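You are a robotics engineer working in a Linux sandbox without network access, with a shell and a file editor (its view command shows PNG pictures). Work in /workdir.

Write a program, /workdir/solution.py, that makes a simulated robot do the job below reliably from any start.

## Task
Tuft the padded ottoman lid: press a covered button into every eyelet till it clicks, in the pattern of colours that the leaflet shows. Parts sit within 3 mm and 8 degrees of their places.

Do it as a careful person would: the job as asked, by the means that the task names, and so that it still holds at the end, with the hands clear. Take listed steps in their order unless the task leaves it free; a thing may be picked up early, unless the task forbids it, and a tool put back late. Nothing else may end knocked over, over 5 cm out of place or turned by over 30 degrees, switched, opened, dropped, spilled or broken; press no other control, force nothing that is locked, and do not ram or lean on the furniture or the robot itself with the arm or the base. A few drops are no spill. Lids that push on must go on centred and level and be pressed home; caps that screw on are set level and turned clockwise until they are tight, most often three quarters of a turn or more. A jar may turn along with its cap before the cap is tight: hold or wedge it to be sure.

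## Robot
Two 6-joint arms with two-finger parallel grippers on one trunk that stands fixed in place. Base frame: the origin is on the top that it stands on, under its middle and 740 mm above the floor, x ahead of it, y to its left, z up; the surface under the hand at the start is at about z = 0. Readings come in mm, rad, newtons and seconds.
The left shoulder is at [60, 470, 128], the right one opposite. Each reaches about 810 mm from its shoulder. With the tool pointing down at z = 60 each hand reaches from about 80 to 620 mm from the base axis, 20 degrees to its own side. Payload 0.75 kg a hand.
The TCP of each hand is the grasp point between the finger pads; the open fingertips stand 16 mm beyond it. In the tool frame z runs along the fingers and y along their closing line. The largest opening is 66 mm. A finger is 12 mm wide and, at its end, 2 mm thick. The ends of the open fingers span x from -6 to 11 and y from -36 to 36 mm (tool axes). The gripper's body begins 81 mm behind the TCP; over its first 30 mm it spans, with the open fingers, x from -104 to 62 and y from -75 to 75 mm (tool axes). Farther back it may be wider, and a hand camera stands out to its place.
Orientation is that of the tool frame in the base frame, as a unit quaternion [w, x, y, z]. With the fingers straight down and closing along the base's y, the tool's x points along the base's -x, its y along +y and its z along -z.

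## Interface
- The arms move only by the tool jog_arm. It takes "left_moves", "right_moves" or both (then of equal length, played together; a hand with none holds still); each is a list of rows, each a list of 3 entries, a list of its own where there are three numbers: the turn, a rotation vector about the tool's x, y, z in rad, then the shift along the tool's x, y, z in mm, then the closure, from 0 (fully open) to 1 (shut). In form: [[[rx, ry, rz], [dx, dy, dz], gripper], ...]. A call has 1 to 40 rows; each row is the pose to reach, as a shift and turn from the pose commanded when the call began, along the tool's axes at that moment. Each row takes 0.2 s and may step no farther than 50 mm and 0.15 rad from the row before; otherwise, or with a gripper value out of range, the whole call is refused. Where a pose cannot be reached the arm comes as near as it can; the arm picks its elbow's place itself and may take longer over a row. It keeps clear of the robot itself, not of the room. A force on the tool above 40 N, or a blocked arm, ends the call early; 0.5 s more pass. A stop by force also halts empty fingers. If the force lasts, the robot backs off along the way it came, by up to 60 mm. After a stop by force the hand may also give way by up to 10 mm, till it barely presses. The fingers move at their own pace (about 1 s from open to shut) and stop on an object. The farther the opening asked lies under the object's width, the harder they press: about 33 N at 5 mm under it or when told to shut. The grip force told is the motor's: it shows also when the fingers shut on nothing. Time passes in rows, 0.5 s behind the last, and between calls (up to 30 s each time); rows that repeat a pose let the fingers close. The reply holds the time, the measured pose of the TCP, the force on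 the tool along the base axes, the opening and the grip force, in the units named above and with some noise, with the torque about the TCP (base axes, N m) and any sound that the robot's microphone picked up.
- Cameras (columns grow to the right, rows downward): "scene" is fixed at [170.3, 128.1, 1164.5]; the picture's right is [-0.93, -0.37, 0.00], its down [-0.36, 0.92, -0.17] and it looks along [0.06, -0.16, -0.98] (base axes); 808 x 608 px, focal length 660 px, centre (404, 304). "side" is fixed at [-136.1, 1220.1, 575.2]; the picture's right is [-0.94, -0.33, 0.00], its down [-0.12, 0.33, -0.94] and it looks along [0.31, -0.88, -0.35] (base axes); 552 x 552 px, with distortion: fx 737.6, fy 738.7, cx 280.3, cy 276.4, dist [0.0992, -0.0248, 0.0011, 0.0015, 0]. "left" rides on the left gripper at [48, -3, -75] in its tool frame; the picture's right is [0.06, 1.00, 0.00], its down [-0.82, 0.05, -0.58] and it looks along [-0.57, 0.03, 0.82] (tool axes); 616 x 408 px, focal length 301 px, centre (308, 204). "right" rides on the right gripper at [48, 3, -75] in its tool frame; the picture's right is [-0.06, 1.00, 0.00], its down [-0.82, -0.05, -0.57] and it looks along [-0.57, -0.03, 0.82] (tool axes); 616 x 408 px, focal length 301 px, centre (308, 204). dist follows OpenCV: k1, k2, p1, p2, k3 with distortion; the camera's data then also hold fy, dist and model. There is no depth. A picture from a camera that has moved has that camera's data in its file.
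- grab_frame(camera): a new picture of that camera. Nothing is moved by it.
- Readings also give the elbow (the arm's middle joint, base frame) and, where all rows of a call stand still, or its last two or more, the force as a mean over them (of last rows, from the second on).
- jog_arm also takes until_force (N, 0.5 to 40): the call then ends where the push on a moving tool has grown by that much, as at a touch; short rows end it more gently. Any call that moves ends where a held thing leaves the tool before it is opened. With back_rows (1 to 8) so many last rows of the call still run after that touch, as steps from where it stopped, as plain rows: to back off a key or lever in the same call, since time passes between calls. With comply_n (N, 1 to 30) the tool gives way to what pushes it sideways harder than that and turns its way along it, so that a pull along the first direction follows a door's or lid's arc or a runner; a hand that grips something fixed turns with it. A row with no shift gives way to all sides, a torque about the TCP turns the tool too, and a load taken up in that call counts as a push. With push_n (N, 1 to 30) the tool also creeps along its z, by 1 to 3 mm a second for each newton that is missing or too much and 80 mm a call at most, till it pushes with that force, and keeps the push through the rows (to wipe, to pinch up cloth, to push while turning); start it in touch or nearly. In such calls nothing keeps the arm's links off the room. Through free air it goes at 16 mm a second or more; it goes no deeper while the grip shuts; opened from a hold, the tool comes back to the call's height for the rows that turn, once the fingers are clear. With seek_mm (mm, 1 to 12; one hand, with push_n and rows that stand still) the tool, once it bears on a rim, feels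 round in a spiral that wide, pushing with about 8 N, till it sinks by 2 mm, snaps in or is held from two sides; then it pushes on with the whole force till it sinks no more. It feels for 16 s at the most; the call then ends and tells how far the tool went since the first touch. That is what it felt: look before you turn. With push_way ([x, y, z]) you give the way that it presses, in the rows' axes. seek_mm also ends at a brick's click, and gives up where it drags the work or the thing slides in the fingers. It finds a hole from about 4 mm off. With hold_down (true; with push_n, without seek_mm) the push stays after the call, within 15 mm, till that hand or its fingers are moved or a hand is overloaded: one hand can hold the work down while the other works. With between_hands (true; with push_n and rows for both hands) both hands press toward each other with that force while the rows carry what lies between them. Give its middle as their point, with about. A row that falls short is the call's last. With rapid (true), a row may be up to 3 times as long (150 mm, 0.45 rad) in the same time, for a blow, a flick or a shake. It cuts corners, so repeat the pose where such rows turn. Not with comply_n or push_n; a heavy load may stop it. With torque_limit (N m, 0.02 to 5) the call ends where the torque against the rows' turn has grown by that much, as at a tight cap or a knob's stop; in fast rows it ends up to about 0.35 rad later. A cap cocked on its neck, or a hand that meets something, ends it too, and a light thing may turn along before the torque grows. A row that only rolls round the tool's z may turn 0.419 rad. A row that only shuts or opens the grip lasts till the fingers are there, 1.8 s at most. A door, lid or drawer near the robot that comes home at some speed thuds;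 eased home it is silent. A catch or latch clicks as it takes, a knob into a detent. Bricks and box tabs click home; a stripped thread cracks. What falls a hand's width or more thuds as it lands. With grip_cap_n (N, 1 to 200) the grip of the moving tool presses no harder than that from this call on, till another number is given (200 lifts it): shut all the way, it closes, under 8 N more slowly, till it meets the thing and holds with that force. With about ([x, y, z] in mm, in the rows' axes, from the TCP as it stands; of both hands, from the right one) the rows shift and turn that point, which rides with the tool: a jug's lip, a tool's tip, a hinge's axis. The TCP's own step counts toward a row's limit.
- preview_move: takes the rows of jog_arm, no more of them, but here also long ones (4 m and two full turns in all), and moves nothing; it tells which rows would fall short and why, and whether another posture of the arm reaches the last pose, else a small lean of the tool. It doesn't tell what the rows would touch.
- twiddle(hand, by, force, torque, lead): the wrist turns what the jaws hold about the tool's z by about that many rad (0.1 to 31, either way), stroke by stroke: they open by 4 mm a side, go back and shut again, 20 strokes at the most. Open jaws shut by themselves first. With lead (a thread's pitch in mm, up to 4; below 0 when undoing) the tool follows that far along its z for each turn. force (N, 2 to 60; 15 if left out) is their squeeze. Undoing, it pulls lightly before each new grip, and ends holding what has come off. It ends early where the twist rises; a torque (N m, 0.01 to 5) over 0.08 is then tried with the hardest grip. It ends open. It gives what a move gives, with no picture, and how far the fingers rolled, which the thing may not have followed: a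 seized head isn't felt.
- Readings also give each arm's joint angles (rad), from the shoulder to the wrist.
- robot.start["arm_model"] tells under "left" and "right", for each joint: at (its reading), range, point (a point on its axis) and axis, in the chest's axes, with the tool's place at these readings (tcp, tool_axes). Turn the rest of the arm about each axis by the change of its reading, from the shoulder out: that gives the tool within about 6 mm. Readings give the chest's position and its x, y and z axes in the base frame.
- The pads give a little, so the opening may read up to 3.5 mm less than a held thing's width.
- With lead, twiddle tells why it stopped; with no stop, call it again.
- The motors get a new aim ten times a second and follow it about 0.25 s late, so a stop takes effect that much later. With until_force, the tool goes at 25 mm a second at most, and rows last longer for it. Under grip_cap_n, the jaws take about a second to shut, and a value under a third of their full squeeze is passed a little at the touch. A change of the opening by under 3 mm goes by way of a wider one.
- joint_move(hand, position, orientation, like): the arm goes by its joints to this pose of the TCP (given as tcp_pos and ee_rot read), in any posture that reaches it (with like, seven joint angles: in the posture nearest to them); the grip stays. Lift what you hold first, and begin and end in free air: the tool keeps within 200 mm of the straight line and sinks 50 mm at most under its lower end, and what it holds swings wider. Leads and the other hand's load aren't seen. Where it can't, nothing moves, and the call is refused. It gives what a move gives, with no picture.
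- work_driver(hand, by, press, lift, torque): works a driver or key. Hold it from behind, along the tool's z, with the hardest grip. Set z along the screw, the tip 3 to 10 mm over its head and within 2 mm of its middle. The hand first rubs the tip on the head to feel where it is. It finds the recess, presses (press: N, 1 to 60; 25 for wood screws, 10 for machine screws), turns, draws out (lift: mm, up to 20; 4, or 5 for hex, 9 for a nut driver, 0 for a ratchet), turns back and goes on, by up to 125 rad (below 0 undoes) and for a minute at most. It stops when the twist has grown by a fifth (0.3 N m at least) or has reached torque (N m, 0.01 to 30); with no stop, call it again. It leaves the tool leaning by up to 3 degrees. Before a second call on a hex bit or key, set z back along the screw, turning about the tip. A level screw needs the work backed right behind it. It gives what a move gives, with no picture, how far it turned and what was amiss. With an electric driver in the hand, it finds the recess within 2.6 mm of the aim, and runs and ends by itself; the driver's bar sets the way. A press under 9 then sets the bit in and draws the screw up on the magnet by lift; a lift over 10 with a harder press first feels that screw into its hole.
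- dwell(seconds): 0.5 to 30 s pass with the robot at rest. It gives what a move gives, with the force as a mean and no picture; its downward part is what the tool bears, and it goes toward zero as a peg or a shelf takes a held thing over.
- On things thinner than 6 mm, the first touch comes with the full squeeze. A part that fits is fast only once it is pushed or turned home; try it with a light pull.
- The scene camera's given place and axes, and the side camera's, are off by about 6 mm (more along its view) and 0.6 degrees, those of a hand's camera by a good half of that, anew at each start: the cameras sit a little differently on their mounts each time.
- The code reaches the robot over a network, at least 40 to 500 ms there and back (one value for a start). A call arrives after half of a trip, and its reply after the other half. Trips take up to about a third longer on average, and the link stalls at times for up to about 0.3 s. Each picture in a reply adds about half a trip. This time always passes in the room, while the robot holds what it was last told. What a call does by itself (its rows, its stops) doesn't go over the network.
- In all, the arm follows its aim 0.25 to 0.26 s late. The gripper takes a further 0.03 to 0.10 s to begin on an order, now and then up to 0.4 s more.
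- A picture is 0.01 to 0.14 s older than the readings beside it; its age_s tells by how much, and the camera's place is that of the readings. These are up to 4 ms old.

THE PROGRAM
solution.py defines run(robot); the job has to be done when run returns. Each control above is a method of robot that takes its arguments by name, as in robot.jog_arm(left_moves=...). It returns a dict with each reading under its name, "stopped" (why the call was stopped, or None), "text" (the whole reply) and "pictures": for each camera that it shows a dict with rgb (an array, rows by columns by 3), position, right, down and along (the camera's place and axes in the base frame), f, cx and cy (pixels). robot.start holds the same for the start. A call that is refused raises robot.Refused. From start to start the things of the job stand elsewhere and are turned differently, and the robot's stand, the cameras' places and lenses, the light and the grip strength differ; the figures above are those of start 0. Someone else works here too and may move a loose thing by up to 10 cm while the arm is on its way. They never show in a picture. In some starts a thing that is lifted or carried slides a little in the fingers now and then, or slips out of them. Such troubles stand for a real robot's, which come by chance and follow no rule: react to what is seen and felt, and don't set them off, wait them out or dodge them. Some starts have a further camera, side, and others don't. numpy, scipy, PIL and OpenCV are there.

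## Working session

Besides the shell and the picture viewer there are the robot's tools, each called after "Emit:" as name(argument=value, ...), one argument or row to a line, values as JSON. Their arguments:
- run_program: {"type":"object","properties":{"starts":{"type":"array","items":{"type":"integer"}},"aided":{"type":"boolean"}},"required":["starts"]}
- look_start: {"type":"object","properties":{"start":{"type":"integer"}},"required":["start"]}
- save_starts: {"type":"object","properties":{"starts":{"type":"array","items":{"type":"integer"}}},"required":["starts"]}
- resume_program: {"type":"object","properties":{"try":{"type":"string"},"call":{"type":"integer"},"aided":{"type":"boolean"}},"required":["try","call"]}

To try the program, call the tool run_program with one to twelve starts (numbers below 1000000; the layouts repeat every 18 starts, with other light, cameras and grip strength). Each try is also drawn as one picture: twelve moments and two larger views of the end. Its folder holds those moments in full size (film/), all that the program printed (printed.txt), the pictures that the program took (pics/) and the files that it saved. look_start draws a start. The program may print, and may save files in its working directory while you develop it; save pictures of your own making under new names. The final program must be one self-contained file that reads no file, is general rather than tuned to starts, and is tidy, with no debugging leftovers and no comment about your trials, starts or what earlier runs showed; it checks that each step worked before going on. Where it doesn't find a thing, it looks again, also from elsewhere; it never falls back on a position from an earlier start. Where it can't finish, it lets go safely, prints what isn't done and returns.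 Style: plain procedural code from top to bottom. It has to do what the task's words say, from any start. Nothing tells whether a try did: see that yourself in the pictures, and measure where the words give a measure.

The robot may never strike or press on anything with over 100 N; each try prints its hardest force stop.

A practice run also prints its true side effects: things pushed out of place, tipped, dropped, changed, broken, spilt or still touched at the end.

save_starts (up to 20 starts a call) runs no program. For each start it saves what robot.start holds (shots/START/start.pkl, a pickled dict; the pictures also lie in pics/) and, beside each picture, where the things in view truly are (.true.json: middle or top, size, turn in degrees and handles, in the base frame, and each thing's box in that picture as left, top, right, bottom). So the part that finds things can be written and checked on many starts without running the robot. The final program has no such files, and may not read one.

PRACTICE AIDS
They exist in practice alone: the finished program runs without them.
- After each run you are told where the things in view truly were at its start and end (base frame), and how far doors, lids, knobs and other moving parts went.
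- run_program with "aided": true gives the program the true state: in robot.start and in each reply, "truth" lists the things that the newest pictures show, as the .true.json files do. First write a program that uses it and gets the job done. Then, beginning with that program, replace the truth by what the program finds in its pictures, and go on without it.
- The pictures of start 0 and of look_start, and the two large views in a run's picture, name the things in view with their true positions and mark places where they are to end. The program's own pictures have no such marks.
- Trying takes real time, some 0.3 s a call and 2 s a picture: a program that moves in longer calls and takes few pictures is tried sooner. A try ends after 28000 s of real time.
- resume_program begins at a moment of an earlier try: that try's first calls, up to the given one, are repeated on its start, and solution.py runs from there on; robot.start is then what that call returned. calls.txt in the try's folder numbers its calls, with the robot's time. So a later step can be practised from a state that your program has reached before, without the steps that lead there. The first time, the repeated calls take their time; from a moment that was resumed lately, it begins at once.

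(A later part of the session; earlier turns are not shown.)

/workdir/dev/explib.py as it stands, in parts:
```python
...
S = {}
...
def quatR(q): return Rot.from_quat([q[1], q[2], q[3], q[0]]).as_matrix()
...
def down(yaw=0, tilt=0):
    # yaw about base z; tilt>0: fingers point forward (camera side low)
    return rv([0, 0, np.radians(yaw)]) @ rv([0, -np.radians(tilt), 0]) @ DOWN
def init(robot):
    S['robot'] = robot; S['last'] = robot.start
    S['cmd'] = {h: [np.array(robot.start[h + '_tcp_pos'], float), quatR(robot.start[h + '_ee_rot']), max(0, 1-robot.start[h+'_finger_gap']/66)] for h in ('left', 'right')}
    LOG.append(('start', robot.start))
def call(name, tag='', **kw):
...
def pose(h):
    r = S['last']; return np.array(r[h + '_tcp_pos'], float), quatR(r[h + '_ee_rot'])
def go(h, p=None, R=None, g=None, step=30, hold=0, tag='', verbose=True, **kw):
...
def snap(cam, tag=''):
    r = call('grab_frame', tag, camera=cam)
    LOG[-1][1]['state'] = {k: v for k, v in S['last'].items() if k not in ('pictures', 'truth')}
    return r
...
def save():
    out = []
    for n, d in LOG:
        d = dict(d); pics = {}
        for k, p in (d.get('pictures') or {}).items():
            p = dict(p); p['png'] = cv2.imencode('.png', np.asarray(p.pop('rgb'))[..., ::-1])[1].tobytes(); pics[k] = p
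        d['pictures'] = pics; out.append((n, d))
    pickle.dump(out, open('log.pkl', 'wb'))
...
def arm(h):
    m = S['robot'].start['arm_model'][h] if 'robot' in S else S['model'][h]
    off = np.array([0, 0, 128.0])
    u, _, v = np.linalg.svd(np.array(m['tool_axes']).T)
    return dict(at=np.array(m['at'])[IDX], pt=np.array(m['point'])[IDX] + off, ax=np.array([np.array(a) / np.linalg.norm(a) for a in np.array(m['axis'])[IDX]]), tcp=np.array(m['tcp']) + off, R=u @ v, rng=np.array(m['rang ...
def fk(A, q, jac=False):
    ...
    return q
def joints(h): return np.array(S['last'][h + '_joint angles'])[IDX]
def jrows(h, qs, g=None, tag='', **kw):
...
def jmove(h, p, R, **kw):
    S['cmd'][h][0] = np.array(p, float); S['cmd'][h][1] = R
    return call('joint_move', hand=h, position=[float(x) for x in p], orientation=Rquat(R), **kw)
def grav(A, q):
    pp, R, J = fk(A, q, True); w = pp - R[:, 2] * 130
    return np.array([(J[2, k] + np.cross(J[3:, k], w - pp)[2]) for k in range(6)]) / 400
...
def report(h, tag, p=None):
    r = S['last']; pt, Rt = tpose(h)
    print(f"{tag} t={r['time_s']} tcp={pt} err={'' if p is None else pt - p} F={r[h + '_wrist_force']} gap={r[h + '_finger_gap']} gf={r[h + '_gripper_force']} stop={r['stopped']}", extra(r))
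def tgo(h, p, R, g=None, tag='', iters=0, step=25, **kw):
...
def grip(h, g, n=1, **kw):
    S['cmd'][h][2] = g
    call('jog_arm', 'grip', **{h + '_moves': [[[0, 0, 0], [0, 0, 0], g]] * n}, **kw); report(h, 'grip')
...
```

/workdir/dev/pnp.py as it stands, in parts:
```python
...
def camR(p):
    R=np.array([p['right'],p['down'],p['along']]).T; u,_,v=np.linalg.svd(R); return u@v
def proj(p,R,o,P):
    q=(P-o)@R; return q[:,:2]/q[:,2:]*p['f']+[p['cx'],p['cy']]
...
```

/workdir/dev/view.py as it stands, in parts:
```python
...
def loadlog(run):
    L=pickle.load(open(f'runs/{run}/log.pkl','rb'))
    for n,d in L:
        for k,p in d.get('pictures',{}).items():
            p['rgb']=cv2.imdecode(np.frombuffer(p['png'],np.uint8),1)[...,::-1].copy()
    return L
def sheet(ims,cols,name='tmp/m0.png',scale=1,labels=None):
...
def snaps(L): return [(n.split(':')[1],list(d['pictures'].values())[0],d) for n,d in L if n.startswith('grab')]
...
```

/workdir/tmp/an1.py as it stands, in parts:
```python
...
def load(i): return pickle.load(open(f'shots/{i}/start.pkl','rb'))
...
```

Emit:
run_program(
  starts=[0],
  aided=true,
)

```text
start 0: the program ran to its end; ended at 59 s after 48 calls; force stops 1, the hardest at 52 N; side effects: none; picture: runs/005_start0/film.png
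truly, at the start (base frame, mm): padded ottoman lid middle [345.0, 0.0, 25.0], turned -90.0 degrees; covered button middle [458.0, 324.0, 20.0], turned 129.0 degrees; covered button middle [110.0, -63.0, 15.0], turned 82.0 degrees; covered button middle [173.0, 191.0, 15.0], turned -50.0 degrees; covered button middle [265.0, 231.0, 13.0], turned -12.0 degrees; covered button middle [495.0, -251.0, 16.0], turned -127.0 degrees; covered button middle [537.0, 257.0, 15.0], turned -40.0 degrees; covered button middle [247.0, 390.0, 15.0], turned -150.0 degrees; covered button middle [130.0, -248.0, 15.0], turned 120.0 degrees; covered button middle [185.0, -436.0, 15.0], turned 69.0 degrees; covered button middle [441.0, 435.0, 15.0], turned -166.0 degrees; covered button middle [499.0, -406.0, 15.0], turned -172.0 degrees; covered button middle [183.0, -245.0, 15.0], turned -64.0 degrees; covered button middle [180.0, 330.0, 15.0], turned -116.0 degrees; button block middle [345.0, -305.0, 11.0], turned -90.0 degrees; button block middle [345.0, 305.0, 11.0], turned -90.0 degrees
truly, at the end (base frame, mm): padded ottoman lid middle [345.0, 0.0, 25.0], turned -90.0 degrees; covered button middle [458.0, 324.0, 20.0], turned 129.0 degrees; covered button middle [110.0, -63.0, 15.0], turned 82.0 degrees; covered button middle [345.0, 160.0, 39.0], turned -29.0 degrees; covered button middle [265.0, 231.0, 13.0], turned -12.0 degrees; covered button middle [495.0, -251.0, 16.0], turned -127.0 degrees; covered button middle [537.0, 257.0, 15.0], turned -40.0 degrees; covered button middle [247.0, 390.0, 15.0], turned -150.0 degrees; covered button middle [130.0, -248.0, 15.0], turned 120.0 degrees; covered button middle [185.0, -436.0, 15.0], turned 69.0 degrees;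 covered button middle [441.0, 435.0, 15.0], turned -166.0 degrees; covered button middle [499.0, -406.0, 15.0], turned -172.0 degrees; covered button middle [183.0, -245.0, 15.0], turned -64.0 degrees; covered button middle [180.0, 330.0, 15.0], turned -116.0 degrees; button block middle [345.0, 305.0, 11.0], turned -90.0 degrees; button block middle [345.0, -305.0, 11.0], turned -90.0 degrees
5  71.12] err=[ 0.9  -0.55  3.12] F=[0.3, 0.0, 3.6] gap=23.9 gf=32.7 stop=None []
    truth ([346.0, 160.0, 52.0], 1, -29.0, [37.0, 68.0])
in64 t=33.3 tcp=[344.2  159.32  63.6 ] err=[-0.8  -0.68 -0.4 ] F=[-0.9, 0.2, 2.6] gap=23.9 gf=33.0 stop=None []
    truth ([345.0, 160.0, 45.0], 1, -29.0, [30.0, 60.0])
grip t=35.2 tcp=[343.98 159.23  62.58] err= F=[-2.4, 2.3, 0.6] gap=38.9 gf=0.0 stop=None []
    truth ([345.0, 160.0, 41.0], 0, -29.0, [26.0, 56.0])
up t=37.4 tcp=[344.31 159.84 109.32] err=[-0.69 -0.16 -0.68] F=[0.2, -0.6, -3.9] gap=38.9 gf=0.0 stop=None []
    truth ([345.0, 160.0, 41.0], 0, -29.0, [26.0, 56.0])
grip t=39.8 tcp=[344.79 159.94 110.39] err= F=[0.7, -0.3, -3.0] gap=0.0 gf=24.7 stop=None []
near t=41.2 tcp=[345.07 158.61  89.72] err=[ 0.07 -1.39 -0.28] F=[-0.5, -0.5, 3.1] gap=0.0 gf=24.5 stop=None []
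near+ t=42.6 tcp=[344.01 159.97  88.8 ] err=[-0.99 -0.03 -1.2 ] F=[-0.2, -0.8, -1.5] gap=0.0 gf=25.2 stop=None []
near+ t=44.0 tcp=[345.66 159.78  90.43] err=[ 0.66 -0.22  0.43] F=[3.9, -3.5, -1.2] gap=0.0 gf=24.6 stop=None []
    truth ([345.0, 160.0, 41.0], 0, -29.0, [26.0, 56.0])
push t=46.1 tcp=[347.47 158.38  88.56] err= F=[2.9, -2.8, 0.6] gap=0.0 gf=25.1 stop=None []
push t=47.5 tcp=[346.43 159.26  82.98] err= F=[2.3, -2.3, 1.7] gap=0.0 gf=24.8 stop=None []
    truth ([345.0, 160.0, 41.0], 0, -29.0, [26.0, 56.0])
push t=49.5 tcp=[347.51 158.08  77.49] err= F=[1.2, 0.4, 2.6] gap=0.0 gf=24.8 stop=None []
push t=50.9 tcp=[347.77 158.1   70.67] err= F=[0.2, -1.9, 4.6] gap=0.0 gf=25.6 stop=None ['heard: snap']
    truth ([345.0, 160.0, 39.0], 0, -29.0, [24.0, 54.0])
push t=52.9 tcp=[347.72 158.14  70.3 ] err= F=[-3.8, 4.1, 20.3] gap=0.0 gf=24.8 stop=None []
push t=54.2 tcp=[347.75 158.07  70.21] err= F=[-8.7, 8.7, 34.1] gap=0.0 gf=25.1 stop=None []
    truth ([345.0, 160.0, 39.0], 0, -29.0, [24.0, 54.0])
push t=56.1 tcp=[348.58 158.5   70.72] err= F=[0.8, 0.5, 2.4] gap=0.0 gf=0.0 stop=stopped in row 2 (left hand): the force on the tool passed its limit at 52 N (the readings are from after the stop); the commanded pose is now the measured one ['stops so far: 1, the hardest at 52 N', 'stopped in row 2 (left hand): the force on the tool passed its limit at 52 N (the readings are from after the stop); the commanded pose is now the measured one']
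up t=58.0 tcp=[345.82 160.06 159.36] err=[ 0.82  0.06 29.36] F=[0.4, -0.3, -3.8] gap=0.0 gf=0.0 stop=None ['stops so far: 1, the hardest at 52 N']
    truth ([345.0, 160.0, 39.0], 0, -29.0, [24.0, 54.0])
```

```bash
cd /workdir; head -32 runs/005_start0/printed.txt | cut -c1-200; python3 - <<'E'
import sys; sys.path.insert(0,'dev')
from view import *
L=loadlog('005_start0'); s=snaps(L)
s=[x for x in s if x[0] in 'hover,down,held,up,near,in72,in64,open,up2,near2,p3,end'.split(',')]
sheet([x[1]['rgb'][40:240,190:430] for x in s],4,scale=1.8,labels=[x[0] for x in s])
E
```

```text
 right t=2.4 cmd=[ 300. -400.  250.] err=[ 2.2  2.3 -0.5] rerr=[0.34 0.34 0.  ] F=[4.6, 1.6, 1.9] gap=66.0 gf=0.1 stop=None dt=2.4
hover t=6.4 tcp=[173.73 191.24  61.25] err=[0.73 0.24 1.25] F=[-0.4, 0.1, 3.5] gap=46.0 gf=0.1 stop=None []
hover+ t=7.8 tcp=[173.51 192.07  59.32] err=[ 0.51  1.07 -0.68] F=[-1.5, 4.7, -0.6] gap=46.0 gf=0.1 stop=None []
hover+ t=9.2 tcp=[173.5  191.57  59.83] err=[ 0.5   0.57 -0.17] F=[-0.2, 1.7, -2.5] gap=46.0 gf=0.0 stop=None []
down t=11.2 tcp=[173.9  190.22  34.15] err=[ 0.9  -0.78  0.15] F=[-0.6, -0.8, 2.2] gap=46.0 gf=0.1 stop=None []
down+ t=12.5 tcp=[173.43 191.71  33.73] err=[ 0.43  0.71 -0.27] F=[-0.3, 1.9, -0.1] gap=46.0 gf=0.0 stop=None []
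grip t=14.7 tcp=[173.53 191.61  33.83] err= F=[0.8, 0.0, 0.7] gap=23.9 gf=32.9 stop=None []
    truth ([173.0, 191.0, 15.0], 1, -50.0, [0.0, 30.0])
up t=17.1 tcp=[172.7  192.03 119.31] err=[-0.3   1.03 -0.69] F=[0.8, -0.5, -3.8] gap=23.9 gf=33.0 stop=None []
    truth ([172.0, 192.0, 101.0], 1, -50.0, [86.0, 116.0])
over t=20.2 tcp=[346.57 161.25 119.2 ] err=[ 1.57  1.25 -0.8 ] F=[-3.6, 3.6, -1.8] gap=23.9 gf=32.9 stop=None []
    truth ([347.0, 161.0, 100.0], 1, -29.0, [85.0, 116.0])
near t=22.3 tcp=[346.77 160.35  84.08] err=[1.77 0.35 1.08] F=[0.5, -0.5, 2.2] gap=23.9 gf=33.1 stop=None []
near+ t=23.6 tcp=[346.23 159.95  83.04] err=[ 1.23 -0.05  0.04] F=[5.6, -6.1, -1.5] gap=23.9 gf=32.6 stop=None []
near+ t=25.0 tcp=[344.96 160.92  83.11] err=[-0.04  0.92  0.11] F=[1.5, -0.7, -2.0] gap=23.9 gf=32.7 stop=None []
    truth ([345.0, 162.0, 65.0], 0, -29.0, [49.0, 80.0])
in76 t=27.1 tcp=[345.76 160.24  77.33] err=[0.76 0.24 1.33] F=[0.3, 0.1, 2.8] gap=23.9 gf=33.1 stop=None []
    truth ([346.0, 161.0, 58.0], 1, -29.0, [43.0, 74.0])
in72 t=29.2 tcp=[346.7  159.33  72.82] err=[ 1.7  -0.67  0.82] F=[0.0, -0.7, 2.0] gap=23.9 gf=32.9 stop=None []
    truth ([347.0, 160.0, 54.0], 1, -29.0, [39.0, 69.0])
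in68 t=31.2 tcp=[345.9  159.45  71.12] err=[ 0.9  -0.55  3.12] F=[0.3, 0.0, 3.6] gap=23.9 gf=32.7 stop=None []
    truth ([346.0, 160.0, 52.0], 1, -29.0, [37.0, 68.0])
in64 t=33.3 tcp=[344.2  159.32  63.6 ] err=[-0.8  -0.68 -0.4 ] F=[-0.9, 0.2, 2.6] gap=23.9 gf=33.0 stop=None []
    truth ([345.0, 160.0, 45.0], 1, -29.0, [30.0, 60.0])
grip t=35.2 tcp=[343.98 159.23  62.58] err= F=[-2.4, 2.3, 0.6] gap=38.9 gf=0.0 stop=None []
    truth ([345.0, 160.0, 41.0], 0, -29.0, [26.0, 56.0])
up t=37.4 tcp=[344.31 159.84 109.32] err=[-0.69 -0.16 -0.68] F=[0.2, -0.6, -3.9] gap=38.9 gf=0.0 stop=None []
    truth ([345.0, 160.0, 41.0], 0, -29.0, [26.0, 56.0])
grip t=39.8 tcp=[344.79 159.94 110.39] err= F=[0.7, -0.3, -3.0] gap=0.0 gf=24.7 stop=None []
near t=41.2 tcp=[345.07 158.61  89.72] err=[ 0.07 -1.39 -0.28] F=[-0.5, -0.5, 3.1] gap=0.0 gf=24.5 stop=None []
near+ t=42.6 tcp=[344.01 159.97  88.8 ] err=[-0.99 -0.03 -1.2 ] F=[-0.2, -0.8, -1.5] gap=0.0 gf=25.2 stop=None []
near+ t=44.0 tcp=[345.66 159.78  90.43] err=[ 0.66 -0.22  0.43] F=[3.9, -3.5, -1.2] gap=0.0 gf=24.6 stop=None []
```

View /workdir/tmp/m0.png

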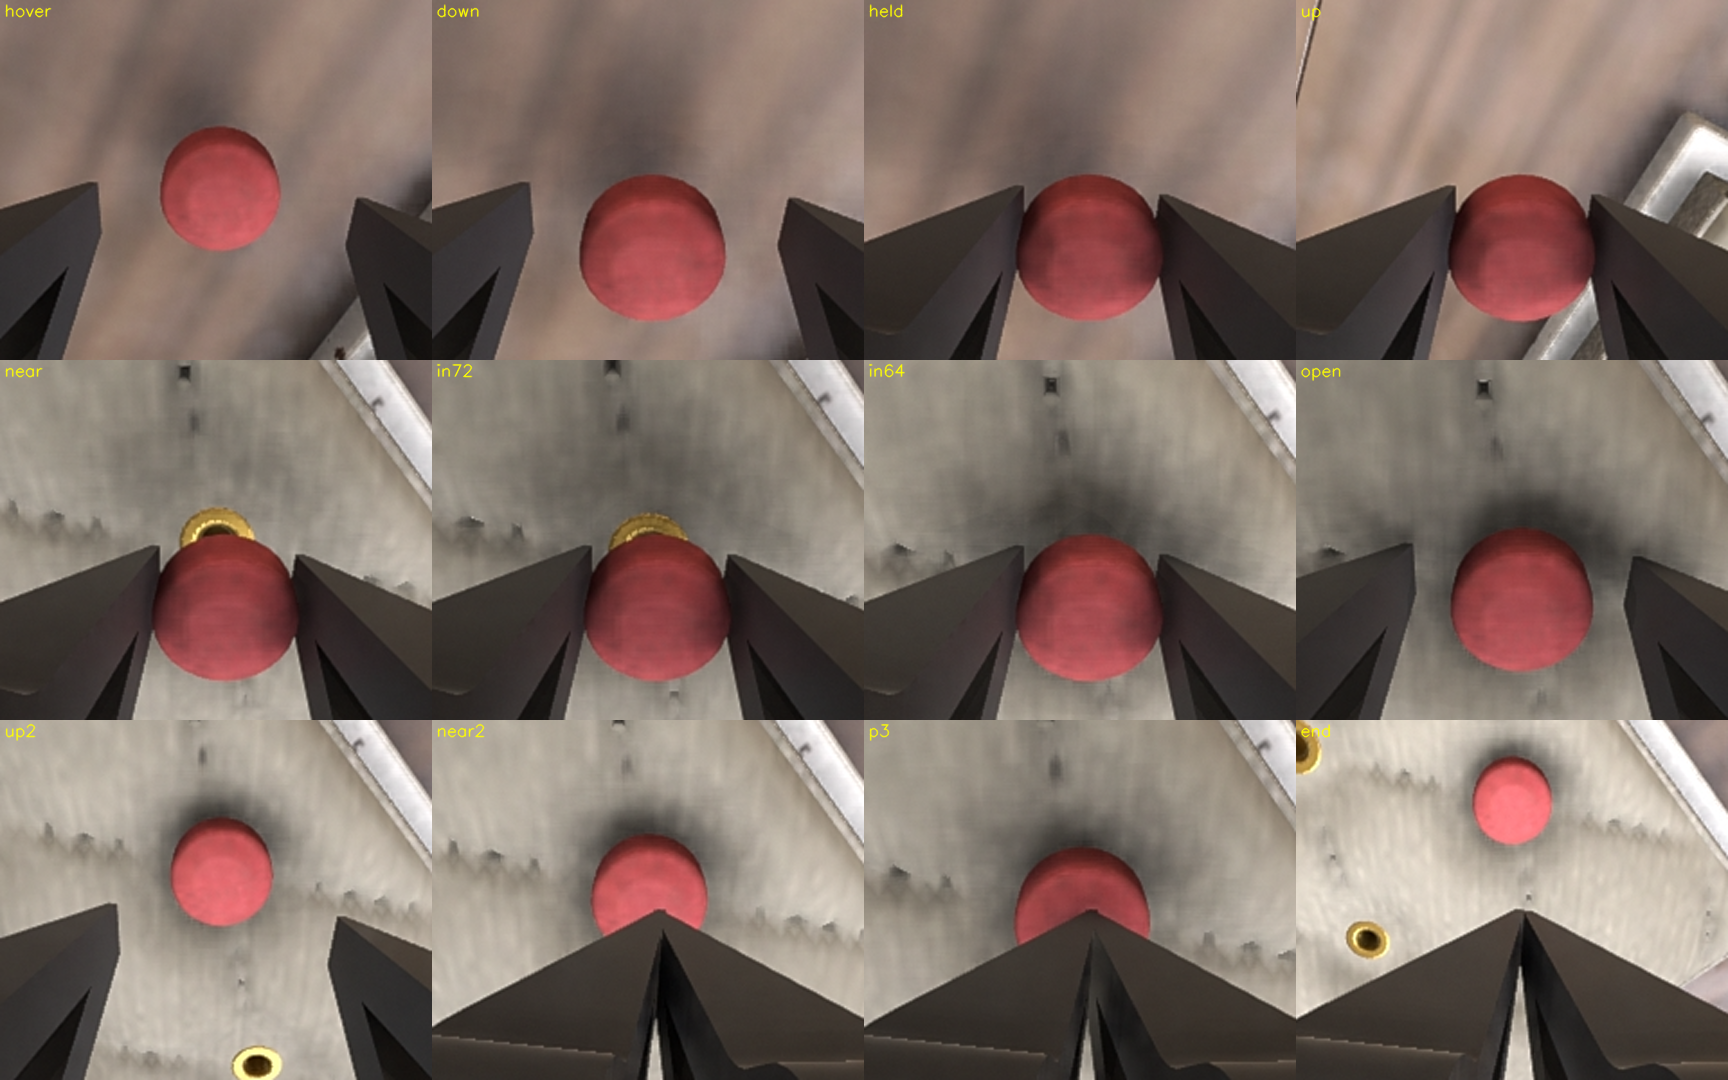

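```bash
cd /workdir; cat > dev/e1.py <<'E'
def run(robot):
    init(robot)
    try:
        def at(h, p, R, tag, g=None):
            jmove(h, p, R); call('dwell', seconds=0.5); snap(h, tag)
        jmove('left', [185, 686, 300], down(0)); jmove('right', [185, -686, 300], down(0)); snap('scene', 'park'); snap('side', 'parkside')
        for h, s in (('left', 1), ('right', -1)):
            for k, (p, y, t) in enumerate([([345, 80, 170], 0, 0), ([345, 60, 130], -100, 0), ([300, -60, 130], -60, 30), ([390, 20, 110], -40, 35), ([280, 170, 130], -90, 20), ([340, 130, 170], 20, -15), ([280, 100, 110], -30, 25), ([330, 40, 150], 100, 0)]):
                at(h, [p[0], s * p[1], p[2]], down(s * y, t), h[0] + 'cal%d' % k)
            jmove(h, [185, s * 686, 300], down(0))
        at('right', [380, -140, 170], down(0, 20), 'leaf1')
        at('right', [340, -100, 260], down(10, 40), 'leaf2')
        jmove('right', [330, -100, 200], down(90, 0))
        at('left', [330, 150, 330], down(-90, 55), 'g1')
        jmove('right', [330, -100, 200], down(0, 0))
        call('dwell', seconds=0.5); snap('left', 'g2'); snap('side', 'g2side')
        grip('right', 0.4) if False else go('right', g=0.4, hold=3)
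        snap('left', 'g3')
        jmove('right', [330, -100, 200], down(90, 0)); call('dwell', seconds=0.5); snap('left', 'g4')
        jmove('right', [185, -686, 300], down(0)); snap('left', 'g0')
        h = 'left'; R = down(-50, 0)
        jmove(h, [345, 120, 150], R); grip(h, 1)
        for P in ([345, 120], [315, 140], [345, 180]):
            tgo(h, P + [80], R, tag='above')
            go(h, S['cmd'][h][0] - [0, 0, 36], step=2, until_force=4, verbose=False); report(h, 'touch')
            S['cmd'][h][:2] = pose(h)
            tgo(h, P + [90], R, tag='above')
    finally:
        save()
E
cat dev/explib.py dev/e1.py > solution.py
```

```text
(no output)
```

Emit:
run_program(
  starts=[0],
  aided=true,
)

```text
start 0: the program ran to its end; ended at 144 s after 86 calls; force stops 0; side effects: none; picture: runs/006_start0/film.png
truly, at the start (base frame, mm): padded ottoman lid middle [345.0, 0.0, 25.0], turned -90.0 degrees; covered button middle [458.0, 324.0, 20.0], turned 129.0 degrees; covered button middle [110.0, -63.0, 15.0], turned 82.0 degrees; covered button middle [173.0, 191.0, 15.0], turned -50.0 degrees; covered button middle [265.0, 231.0, 13.0], turned -12.0 degrees; covered button middle [495.0, -251.0, 16.0], turned -127.0 degrees; covered button middle [537.0, 257.0, 15.0], turned -40.0 degrees; covered button middle [247.0, 390.0, 15.0], turned -150.0 degrees; covered button middle [130.0, -248.0, 15.0], turned 120.0 degrees; covered button middle [185.0, -436.0, 15.0], turned 69.0 degrees; covered button middle [441.0, 435.0, 15.0], turned -166.0 degrees; covered button middle [499.0, -406.0, 15.0], turned -172.0 degrees; covered button middle [183.0, -245.0, 15.0], turned -64.0 degrees; covered button middle [180.0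, 330.0, 15.0], turned -116.0 degrees; button block middle [345.0, -305.0, 11.0], turned -90.0 degrees; button block middle [345.0, 305.0, 11.0], turned -90.0 degrees
truly, at the end (base frame, mm): padded ottoman lid middle [345.0, 0.0, 25.0], turned -90.0 degrees; covered button middle [458.0, 324.0, 20.0], turned 129.0 degrees; covered button middle [110.0, -63.0, 15.0], turned 82.0 degrees; covered button middle [173.0, 191.0, 15.0], turned -50.0 degrees; covered button middle [265.0, 231.0, 13.0], turned -12.0 degrees; covered button middle [495.0, -251.0, 16.0], turned -127.0 degrees; covered button middle [537.0, 257.0, 15.0], turned -40.0 degrees; covered button middle [247.0, 390.0, 15.0], turned -150.0 degrees; covered button middle [130.0, -248.0, 15.0], turned 120.0 degrees; covered button middle [185.0, -436.0, 15.0], turned 69.0 degrees; covered button middle [441.0, 435.0, 15.0], turned -166.0 degrees; covered button middle [499.0, -406.0, 15.0], turned -172.0 degrees; covered button middle [183.0, -245.0, 15.0], turned -64.0 degrees; covered button middle [180.0, 330.0, 15.0], turned -116.0 degrees; button block middle [345.0, 305.0, 11.0], turned -90.0 degrees; corner block middle [160.0, -700.0, 18.0], turned -180.0 degrees
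 right t=110.2 cmd=[ 330. -100.  200.] err=[-0.9  0.  -7.3] rerr=[-0.69  0.57  0.34] F=[1.2, 2.9, 1.4] gap=40.2 gf=0.0 stop=None dt=2.0
grip t=123.4 tcp=[341.05 119.47 144.38] err= F=[-3.7, 4.0, -0.4] gap=0.0 gf=24.1 stop=None []
above t=125.0 tcp=[346.1  119.09  80.45] err=[ 1.1  -0.91  0.45] F=[0.1, 0.3, 3.3] gap=0.0 gf=24.0 stop=None []
touch t=127.8 tcp=[344.79 121.84  66.68] err= F=[-1.3, 3.9, -0.6] gap=0.0 gf=24.0 stop=stopped in row 9 (left hand): the force on the tool changed by as much as was asked; the commanded pose now lies on the row's line, as far along as the tool got ["stopped in row 9 (left hand): the force on the tool changed by as much as was asked; the commanded pose now lies on the row's line, as far along as the tool got"]
above t=129.2 tcp=[347.31 117.38  96.6 ] err=[ 2.31 -2.62  6.6 ] F=[0.5, -1.1, -3.8] gap=0.0 gf=24.2 stop=None []
above t=130.7 tcp=[316.89 135.61  88.11] err=[ 1.89 -4.39  8.11] F=[4.7, -6.6, -1.1] gap=0.0 gf=23.9 stop=None []
touch t=135.3 tcp=[316.57 134.9   61.26] err= F=[0.3, 0.0, 2.8] gap=0.0 gf=23.6 stop=None []
above t=136.7 tcp=[315.2  138.89  91.13] err=[ 0.2  -1.11  1.13] F=[0.1, -0.4, -4.0] gap=0.0 gf=24.1 stop=None []
above t=138.3 tcp=[346.16 178.98  82.43] err=[ 1.16 -1.02  2.43] F=[5.6, -6.0, -0.9] gap=0.0 gf=24.0 stop=None []
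touch t=142.5 tcp=[345.57 179.33  64.07] err= F=[-3.7, 4.0, -0.6] gap=0.0 gf=24.1 stop=stopped in row 17 (left hand): the force on the tool changed by as much as was asked; the commanded pose now lies on the row's line, as far along as the tool got ["stopped in row 17 (left hand): the force on the tool changed by as much as was asked; the commanded pose now lies on the row's line, as far along as the tool got"]
above t=143.9 tcp=[347.17 179.9   96.73] err=[ 2.17 -0.1   6.73] F=[0.6, -0.4, -3.8] gap=0.0 gf=23.7 stop=None []
```

```bash
cd /workdir; python3 - <<'E'
import sys; sys.path.insert(0,'dev')
from view import *
L=loadlog('006_start0'); s={x[0]:x for x in snaps(L)}
sheet([s[k][1]['rgb'] for k in ('g1','g2','g3','g4','leaf1','leaf2')],2,scale=1.5,labels=['g1','g2','g3','g4','leaf1','leaf2'])
sheet([s[k][1]['rgb'] for k in ('park','parkside','g2side')],3,name='tmp/m1.png')
E
python3 dev/calib.py 006_start0
```

```text
[ 47.35  -2.22 -75.95] [[ 0.06 -0.82 -0.57]
 [ 1.    0.05  0.04]
 [-0.   -0.57  0.82]]
rms 0.3410687633199349 dq [-1.01 -1.22  0.82  3.42 -0.96 -1.05] cam [-0.46 -2.35  1.09] [-0.01  0.01  0.07] lid [ 0.19 -0.35 -8.37] 0.02236935549524749 flex [-0.   -0.59  0.17 -0.35  0.7   0.  ]
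lcal0 dtcp [-1.05  0.33  0.04] drot [-0.15 -0.45 -0.05] q [0.94 0.45 1.15 0.   1.56 0.94]
lcal1 dtcp [-0.63  0.36 -0.18] drot [-0.09 -0.23  0.08] q [ 0.96  0.52  1.15  0.    1.48 -0.78]
lcal2 dtcp [-0.23 -0.25 -0.13] drot [ 0.19 -0.31 -0.07] q [ 1.17  0.51  1.32 -0.08  0.84  0.16]
lcal4 dtcp [-0.07 -0.56 -0.66] drot [ 0.02 -0.21  0.11] q [ 0.81 -0.04  2.02  0.3   0.94 -0.91]
lcal5 dtcp [-1.    0.42 -0.26] drot [-0.24 -0.54  0.05] q [0.78 0.37 1.31 0.24 1.6  1.11]
lcal7 dtcp [-1.26 -0.49 -0.36] drot [ 0.27 -0.5  -0.01] q [1.01 0.56 1.04 0.   1.56 2.75]
[ 48.04   2.   -74.44] [[-0.06 -0.82 -0.57]
 [ 1.   -0.05 -0.03]
 [ 0.   -0.57  0.82]]
rms 0.3332545897700284 dq [ 0.11  1.62 -0.44 -1.44  0.76 -3.36] cam [-0.24 -1.71 -0.83] [ 0.05 -0.13 -0.12] lid [ -0.16  -0.21 -12.58] -0.10284315835465563 flex [-0.    0.69  0.15  0.5  -0.25 -0.  ]
rcal0 dtcp [-1.31  0.93 -0.31] drot [-0.33 -0.62  0.05] q [0.94 0.45 1.15 0.   1.56 0.93]
rcal1 dtcp [ 0.08  0.23 -0.53] drot [ 0.05 -0.06 -0.  ] q [ 0.96  0.52  1.16  0.    1.47 -0.78]
rcal4 dtcp [-0.56 -0.38 -0.57] drot [ 0.21 -0.32 -0.03] q [ 0.81 -0.05  2.03  0.29  0.94 -0.9 ]
rcal5 dtcp [-1.05  1.27  0.71] drot [-0.49 -0.44  0.05] q [0.78 0.37 1.3  0.24 1.6  1.11]
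rcal7 dtcp [-0.53  1.23 -0.73] drot [-0.85 -0.21  0.11] q [ 1.01  0.56  1.04 -0.    1.56  2.75]
```

View /workdir/tmp/m0.png

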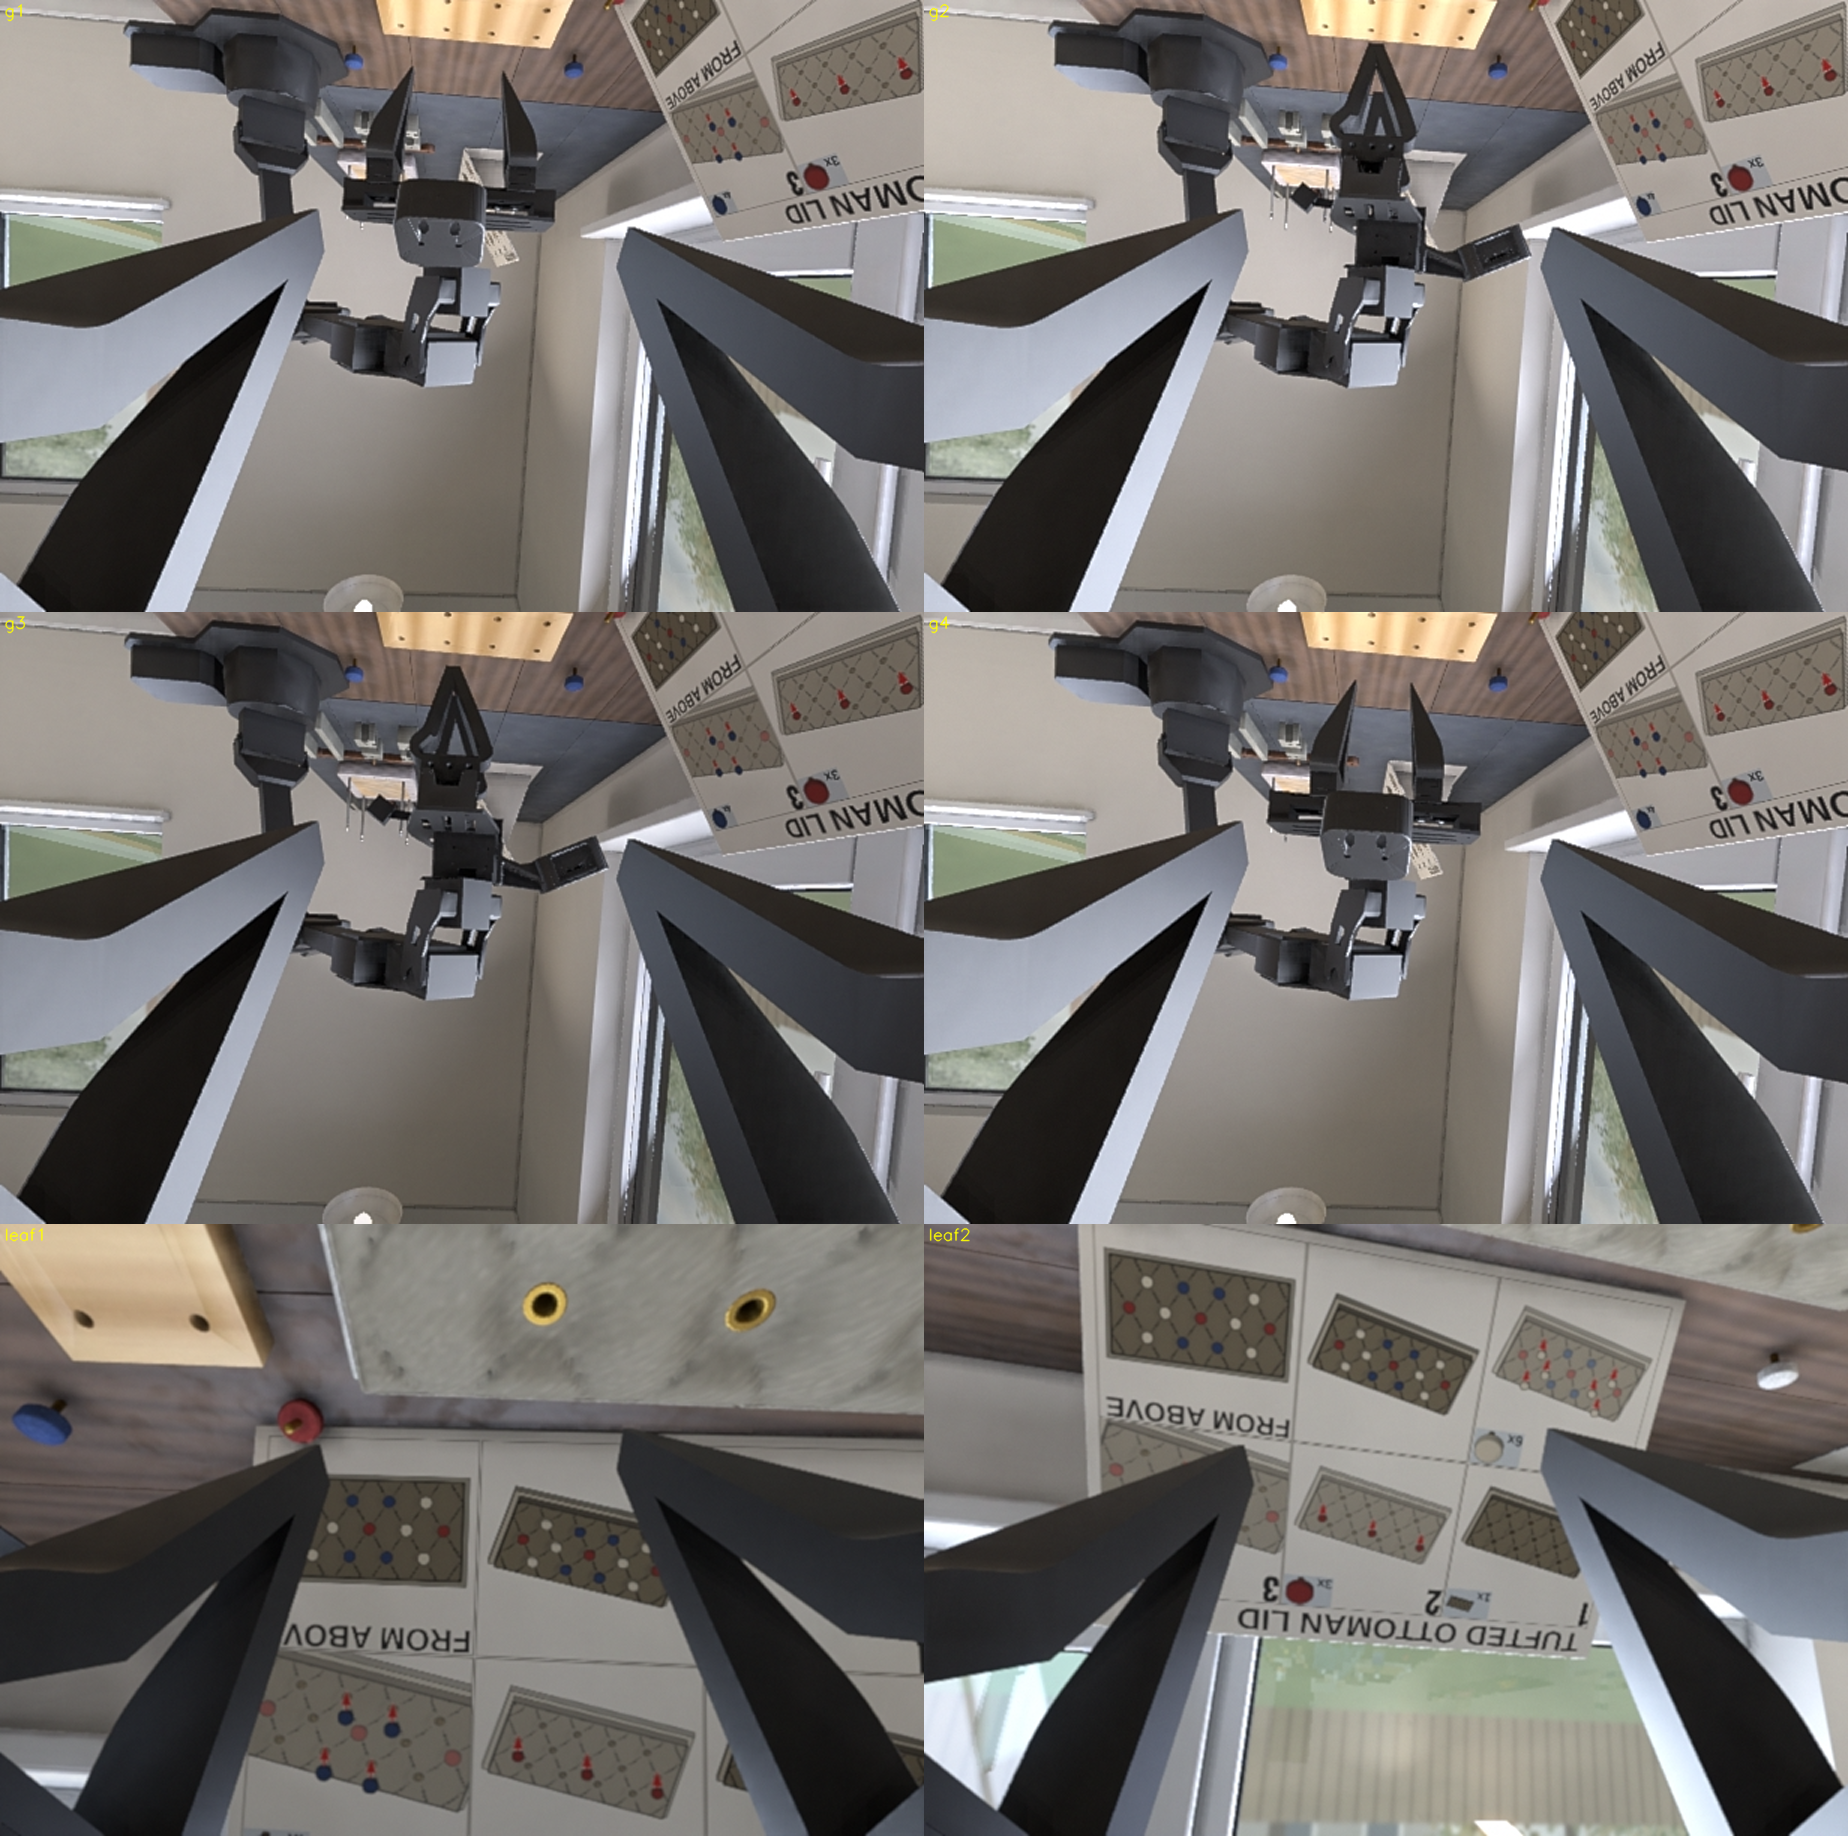

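View /workdir/tmp/m1.png

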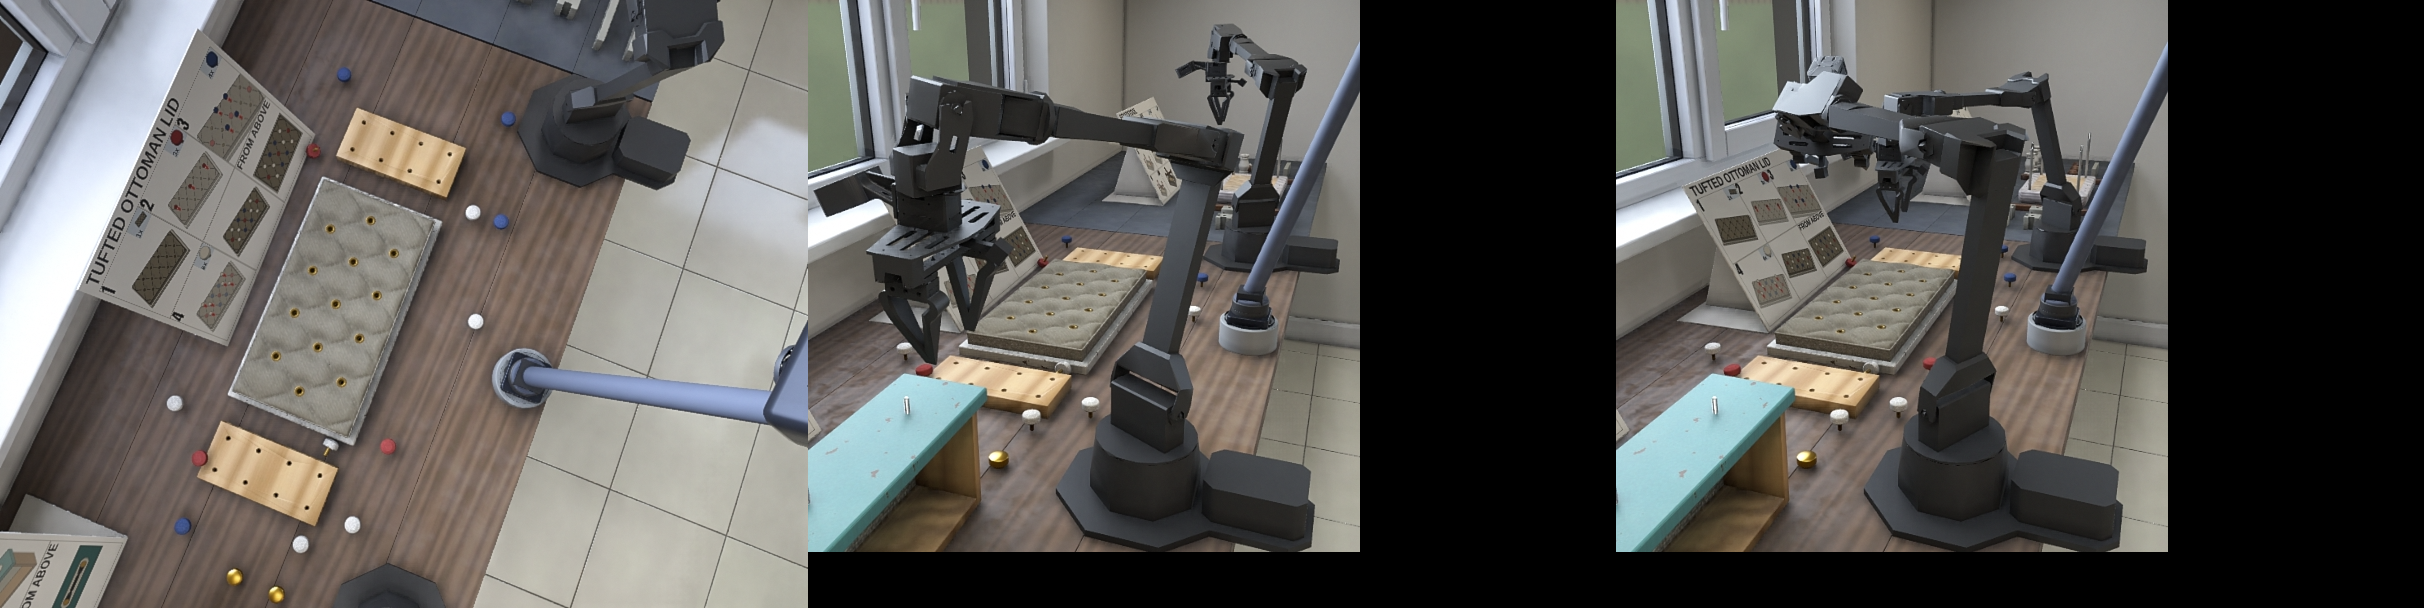

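```bash
cd /workdir; cat > tmp/an3.py <<'E'
import sys; sys.path.insert(0,'dev')
from pnp import *
import explib as X
L=loadlog('006_start0'); s={x[0]:x for x in snaps(L)}; X.S['model']=L[0][1]['arm_model']
cal={'left':(np.radians([-1.01,-1.22,0.82,3.42,-0.96,-1.05]),np.radians([0,-0.59,0.17,-0.35,0.7,0]),[-0.46,-2.35,1.09]),'right':(np.radians([0.11,1.62,-0.44,-1.44,0.76,-3.36]),np.radians([0,0.69,0.15,0.5,-0.25,0]),[-0.24,-1.71,-0.83])}
def tp(h,st):
    A=X.arm(h); q=np.array(st[h+'_joint angles'])[X.IDX]; return X.fk(A,q+cal[h][0]+cal[h][1]*X.grav(A,q))
def cam(h,d):
    p=L[0][1]['pictures'][h]; st=L[0][1]
    Rt=quatR(st[h+'_ee_rot']); c=Rt.T@(p['position']-np.array(st[h+'_tcp_pos'])); Rc=Rt.T@camR(p)
    pp,R=tp(h,d['state']); return R@Rc,pp+R@(c+cal[h][2])
def warp(p,R,o,P):
    uv=proj(p,R,o,P.reshape(-1,3)).reshape(*P.shape[:2],2).astype(np.float32)
    return cv2.remap(p['rgb'],uv[...,0],uv[...,1],cv2.INTER_CUBIC)
ims=[]
for k,ax,off in (('g2',0,0),('g2',0,35),('g4',1,0)):
    t,p,d=s[k]; R,o=cam('left',d); pp,Rt=tp('right',d['state'])
    a,b=np.meshgrid(np.arange(-120,100,1/2.7),np.arange(-240,40,1/2.7))
    P=pp+a[...,None]*Rt[:,ax]+b[...,None]*Rt[:,2]+off*np.array([0,1,0])
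    im=warp(p,R,o,P); im=(255*(im/255)**0.7).astype(np.uint8)
    for v in range(-240,40,20):
        y=int((v+240)*2.7); im[y,::3]=(255,255,0); cv2.putText(im,str(v),(0,y),0,0.4,(255,0,0))
    for v in range(-120,100,20):
        x=int((v+120)*2.7); im[::3,x]=(255,255,0); cv2.putText(im,str(v),(x,750),0,0.4,(255,0,0))
    ims.append(im)
sheet(ims,3)
# leaflet
for f in (1,4,7,12,16,17):
    import json,glob
    for g in glob.glob(f'shots/{f}/pics/*.true.json'):
        for t in json.load(open(g))['things']:
            if t['name']=='leaflet': print(f,g[-16:],t)
E
python3 tmp/an3.py
```

```text
1 0_side.true.json {'name': 'leaflet', 'centre': [581.0, 20.0, 133.0], 'size': [420.0, 193.0, 265.0], 'yaw': -88.0, 'tilt': 0, 'foot_top_z': [0.0, 265.0], 'box': [35, 137, 267, 357]}
1 _scene.true.json {'name': 'leaflet', 'centre': [581.0, 20.0, 133.0], 'size': [420.0, 193.0, 265.0], 'yaw': -88.0, 'tilt': 0, 'foot_top_z': [0.0, 265.0], 'box': [234, 402, 485, 593]}
1 _right.true.json {'name': 'leaflet', 'centre': [581.0, 20.0, 133.0], 'size': [420.0, 193.0, 265.0], 'yaw': -88.0, 'tilt': 0, 'foot_top_z': [0.0, 265.0], 'box': [503, 171, 616, 323]}
1 0_left.true.json {'name': 'leaflet', 'centre': [581.0, 20.0, 133.0], 'size': [420.0, 193.0, 265.0], 'yaw': -88.0, 'tilt': 0, 'foot_top_z': [0.0, 265.0], 'box': [10, 195, 479, 408]}
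4 0_side.true.json {'name': 'leaflet', 'centre': [605.0, -45.0, 133.0], 'size': [420.0, 193.0, 265.0], 'yaw': -90.0, 'tilt': 0, 'foot_top_z': [0.0, 265.0], 'box': [298, 160, 490, 320]}
4 _scene.true.json {'name': 'leaflet', 'centre': [605.0, -45.0, 133.0], 'size': [420.0, 193.0, 265.0], 'yaw': -90.0, 'tilt': 0, 'foot_top_z': [0.0, 265.0], 'box': [400, 0, 706, 196]}
4 _right.true.json {'name': 'leaflet', 'centre': [605.0, -45.0, 133.0], 'size': [420.0, 193.0, 265.0], 'yaw': -90.0, 'tilt': 0, 'foot_top_z': [0.0, 265.0], 'box': [124, 200, 535, 408]}
4 0_left.true.json {'name': 'leaflet', 'centre': [605.0, -45.0, 133.0], 'size': [420.0, 193.0, 265.0], 'yaw': -90.0, 'tilt': 0, 'foot_top_z': [0.0, 265.0], 'box': [0, 174, 229, 408]}
7 0_side.true.json {'name': 'leaflet', 'centre': [611.0, 5.0, 133.0], 'size': [420.0, 193.0, 265.0], 'yaw': -96.0, 'tilt': 0, 'foot_top_z': [0.0, 265.0], 'box': [19, 185, 192, 352]}
7 _scene.true.json {'name': 'leaflet', 'centre': [611.0, 5.0, 133.0], 'size': [420.0, 193.0, 265.0], 'yaw': -96.0, 'tilt': 0, 'foot_top_z': [0.0, 265.0], 'box': [167, 0, 423, 192]}
7 _right.true.json {'name': 'leaflet', 'centre': [611.0, 5.0, 133.0], 'size': [420.0, 193.0, 265.0], 'yaw': -96.0, 'tilt': 0, 'foot_top_z': [0.0, 265.0], 'box': [150, 209, 601, 408]}
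7 0_left.true.json {'name': 'leaflet', 'centre': [611.0, 5.0, 133.0], 'size': [420.0, 193.0, 265.0], 'yaw': -96.0, 'tilt': 0, 'foot_top_z': [0.0, 265.0], 'box': [0, 162, 287, 408]}
12 0_side.true.json {'name': 'leaflet', 'centre': [600.0, -102.0, 133.0], 'size': [420.0, 193.0, 265.0], 'yaw': -85.0, 'tilt': 0, 'foot_top_z': [0.0, 265.0], 'box': [290, 170, 510, 349]}
12 _scene.true.json {'name': 'leaflet', 'centre': [600.0, -102.0, 133.0], 'size': [420.0, 193.0, 265.0], 'yaw': -85.0, 'tilt': 0, 'foot_top_z': [0.0, 265.0], 'box': [313, 0, 599, 231]}
12 _right.true.json {'name': 'leaflet', 'centre': [600.0, -102.0, 133.0], 'size': [420.0, 193.0, 265.0], 'yaw': -85.0, 'tilt': 0, 'foot_top_z': [0.0, 265.0], 'box': [148, 192, 508, 408]}
12 0_left.true.json {'name': 'leaflet', 'centre': [600.0, -102.0, 133.0], 'size': [420.0, 193.0, 265.0], 'yaw': -85.0, 'tilt': 0, 'foot_top_z': [0.0, 265.0], 'box': [0, 199, 263, 408]}
16 0_side.true.json {'name': 'leaflet', 'centre': [589.0, -21.0, 133.0], 'size': [420.0, 193.0, 265.0], 'yaw': -87.0, 'tilt': 0, 'foot_top_z': [0.0, 265.0], 'box': [204, 172, 331, 323]}
16 _scene.true.json {'name': 'leaflet', 'centre': [589.0, -21.0, 133.0], 'size': [420.0, 193.0, 265.0], 'yaw': -87.0, 'tilt': 0, 'foot_top_z': [0.0, 265.0], 'box': [420, 138, 651, 377]}
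16 _right.true.json {'name': 'leaflet', 'centre': [589.0, -21.0, 133.0], 'size': [420.0, 193.0, 265.0], 'yaw': -87.0, 'tilt': 0, 'foot_top_z': [0.0, 265.0], 'box': [183, 197, 616, 408]}
16 0_left.true.json {'name': 'leaflet', 'centre': [589.0, -21.0, 133.0], 'size': [420.0, 193.0, 265.0], 'yaw': -87.0, 'tilt': 0, 'foot_top_z': [0.0, 265.0], 'box': [0, 200, 300, 408]}
17 0_side.true.json {'name': 'leaflet', 'centre': [616.0, -20.0, 133.0], 'size': [420.0, 193.0, 265.0], 'yaw': -89.0, 'tilt': 0, 'foot_top_z': [0.0, 265.0], 'box': [428, 165, 565, 427]}
17 _scene.true.json {'name': 'leaflet', 'centre': [616.0, -20.0, 133.0], 'size': [420.0, 193.0, 265.0], 'yaw': -89.0, 'tilt': 0, 'foot_top_z': [0.0, 265.0], 'box': [286, 0, 541, 179]}
17 _right.true.json {'name': 'leaflet', 'centre': [616.0, -20.0, 133.0], 'size': [420.0, 193.0, 265.0], 'yaw': -89.0, 'tilt': 0, 'foot_top_z': [0.0, 265.0], 'box': [179, 203, 608, 408]}
17 0_left.true.json {'name': 'leaflet', 'centre': [616.0, -20.0, 133.0], 'size': [420.0, 193.0, 265.0], 'yaw': -89.0, 'tilt': 0, 'foot_top_z': [0.0, 265.0], 'box': [0, 214, 291, 408]}
```

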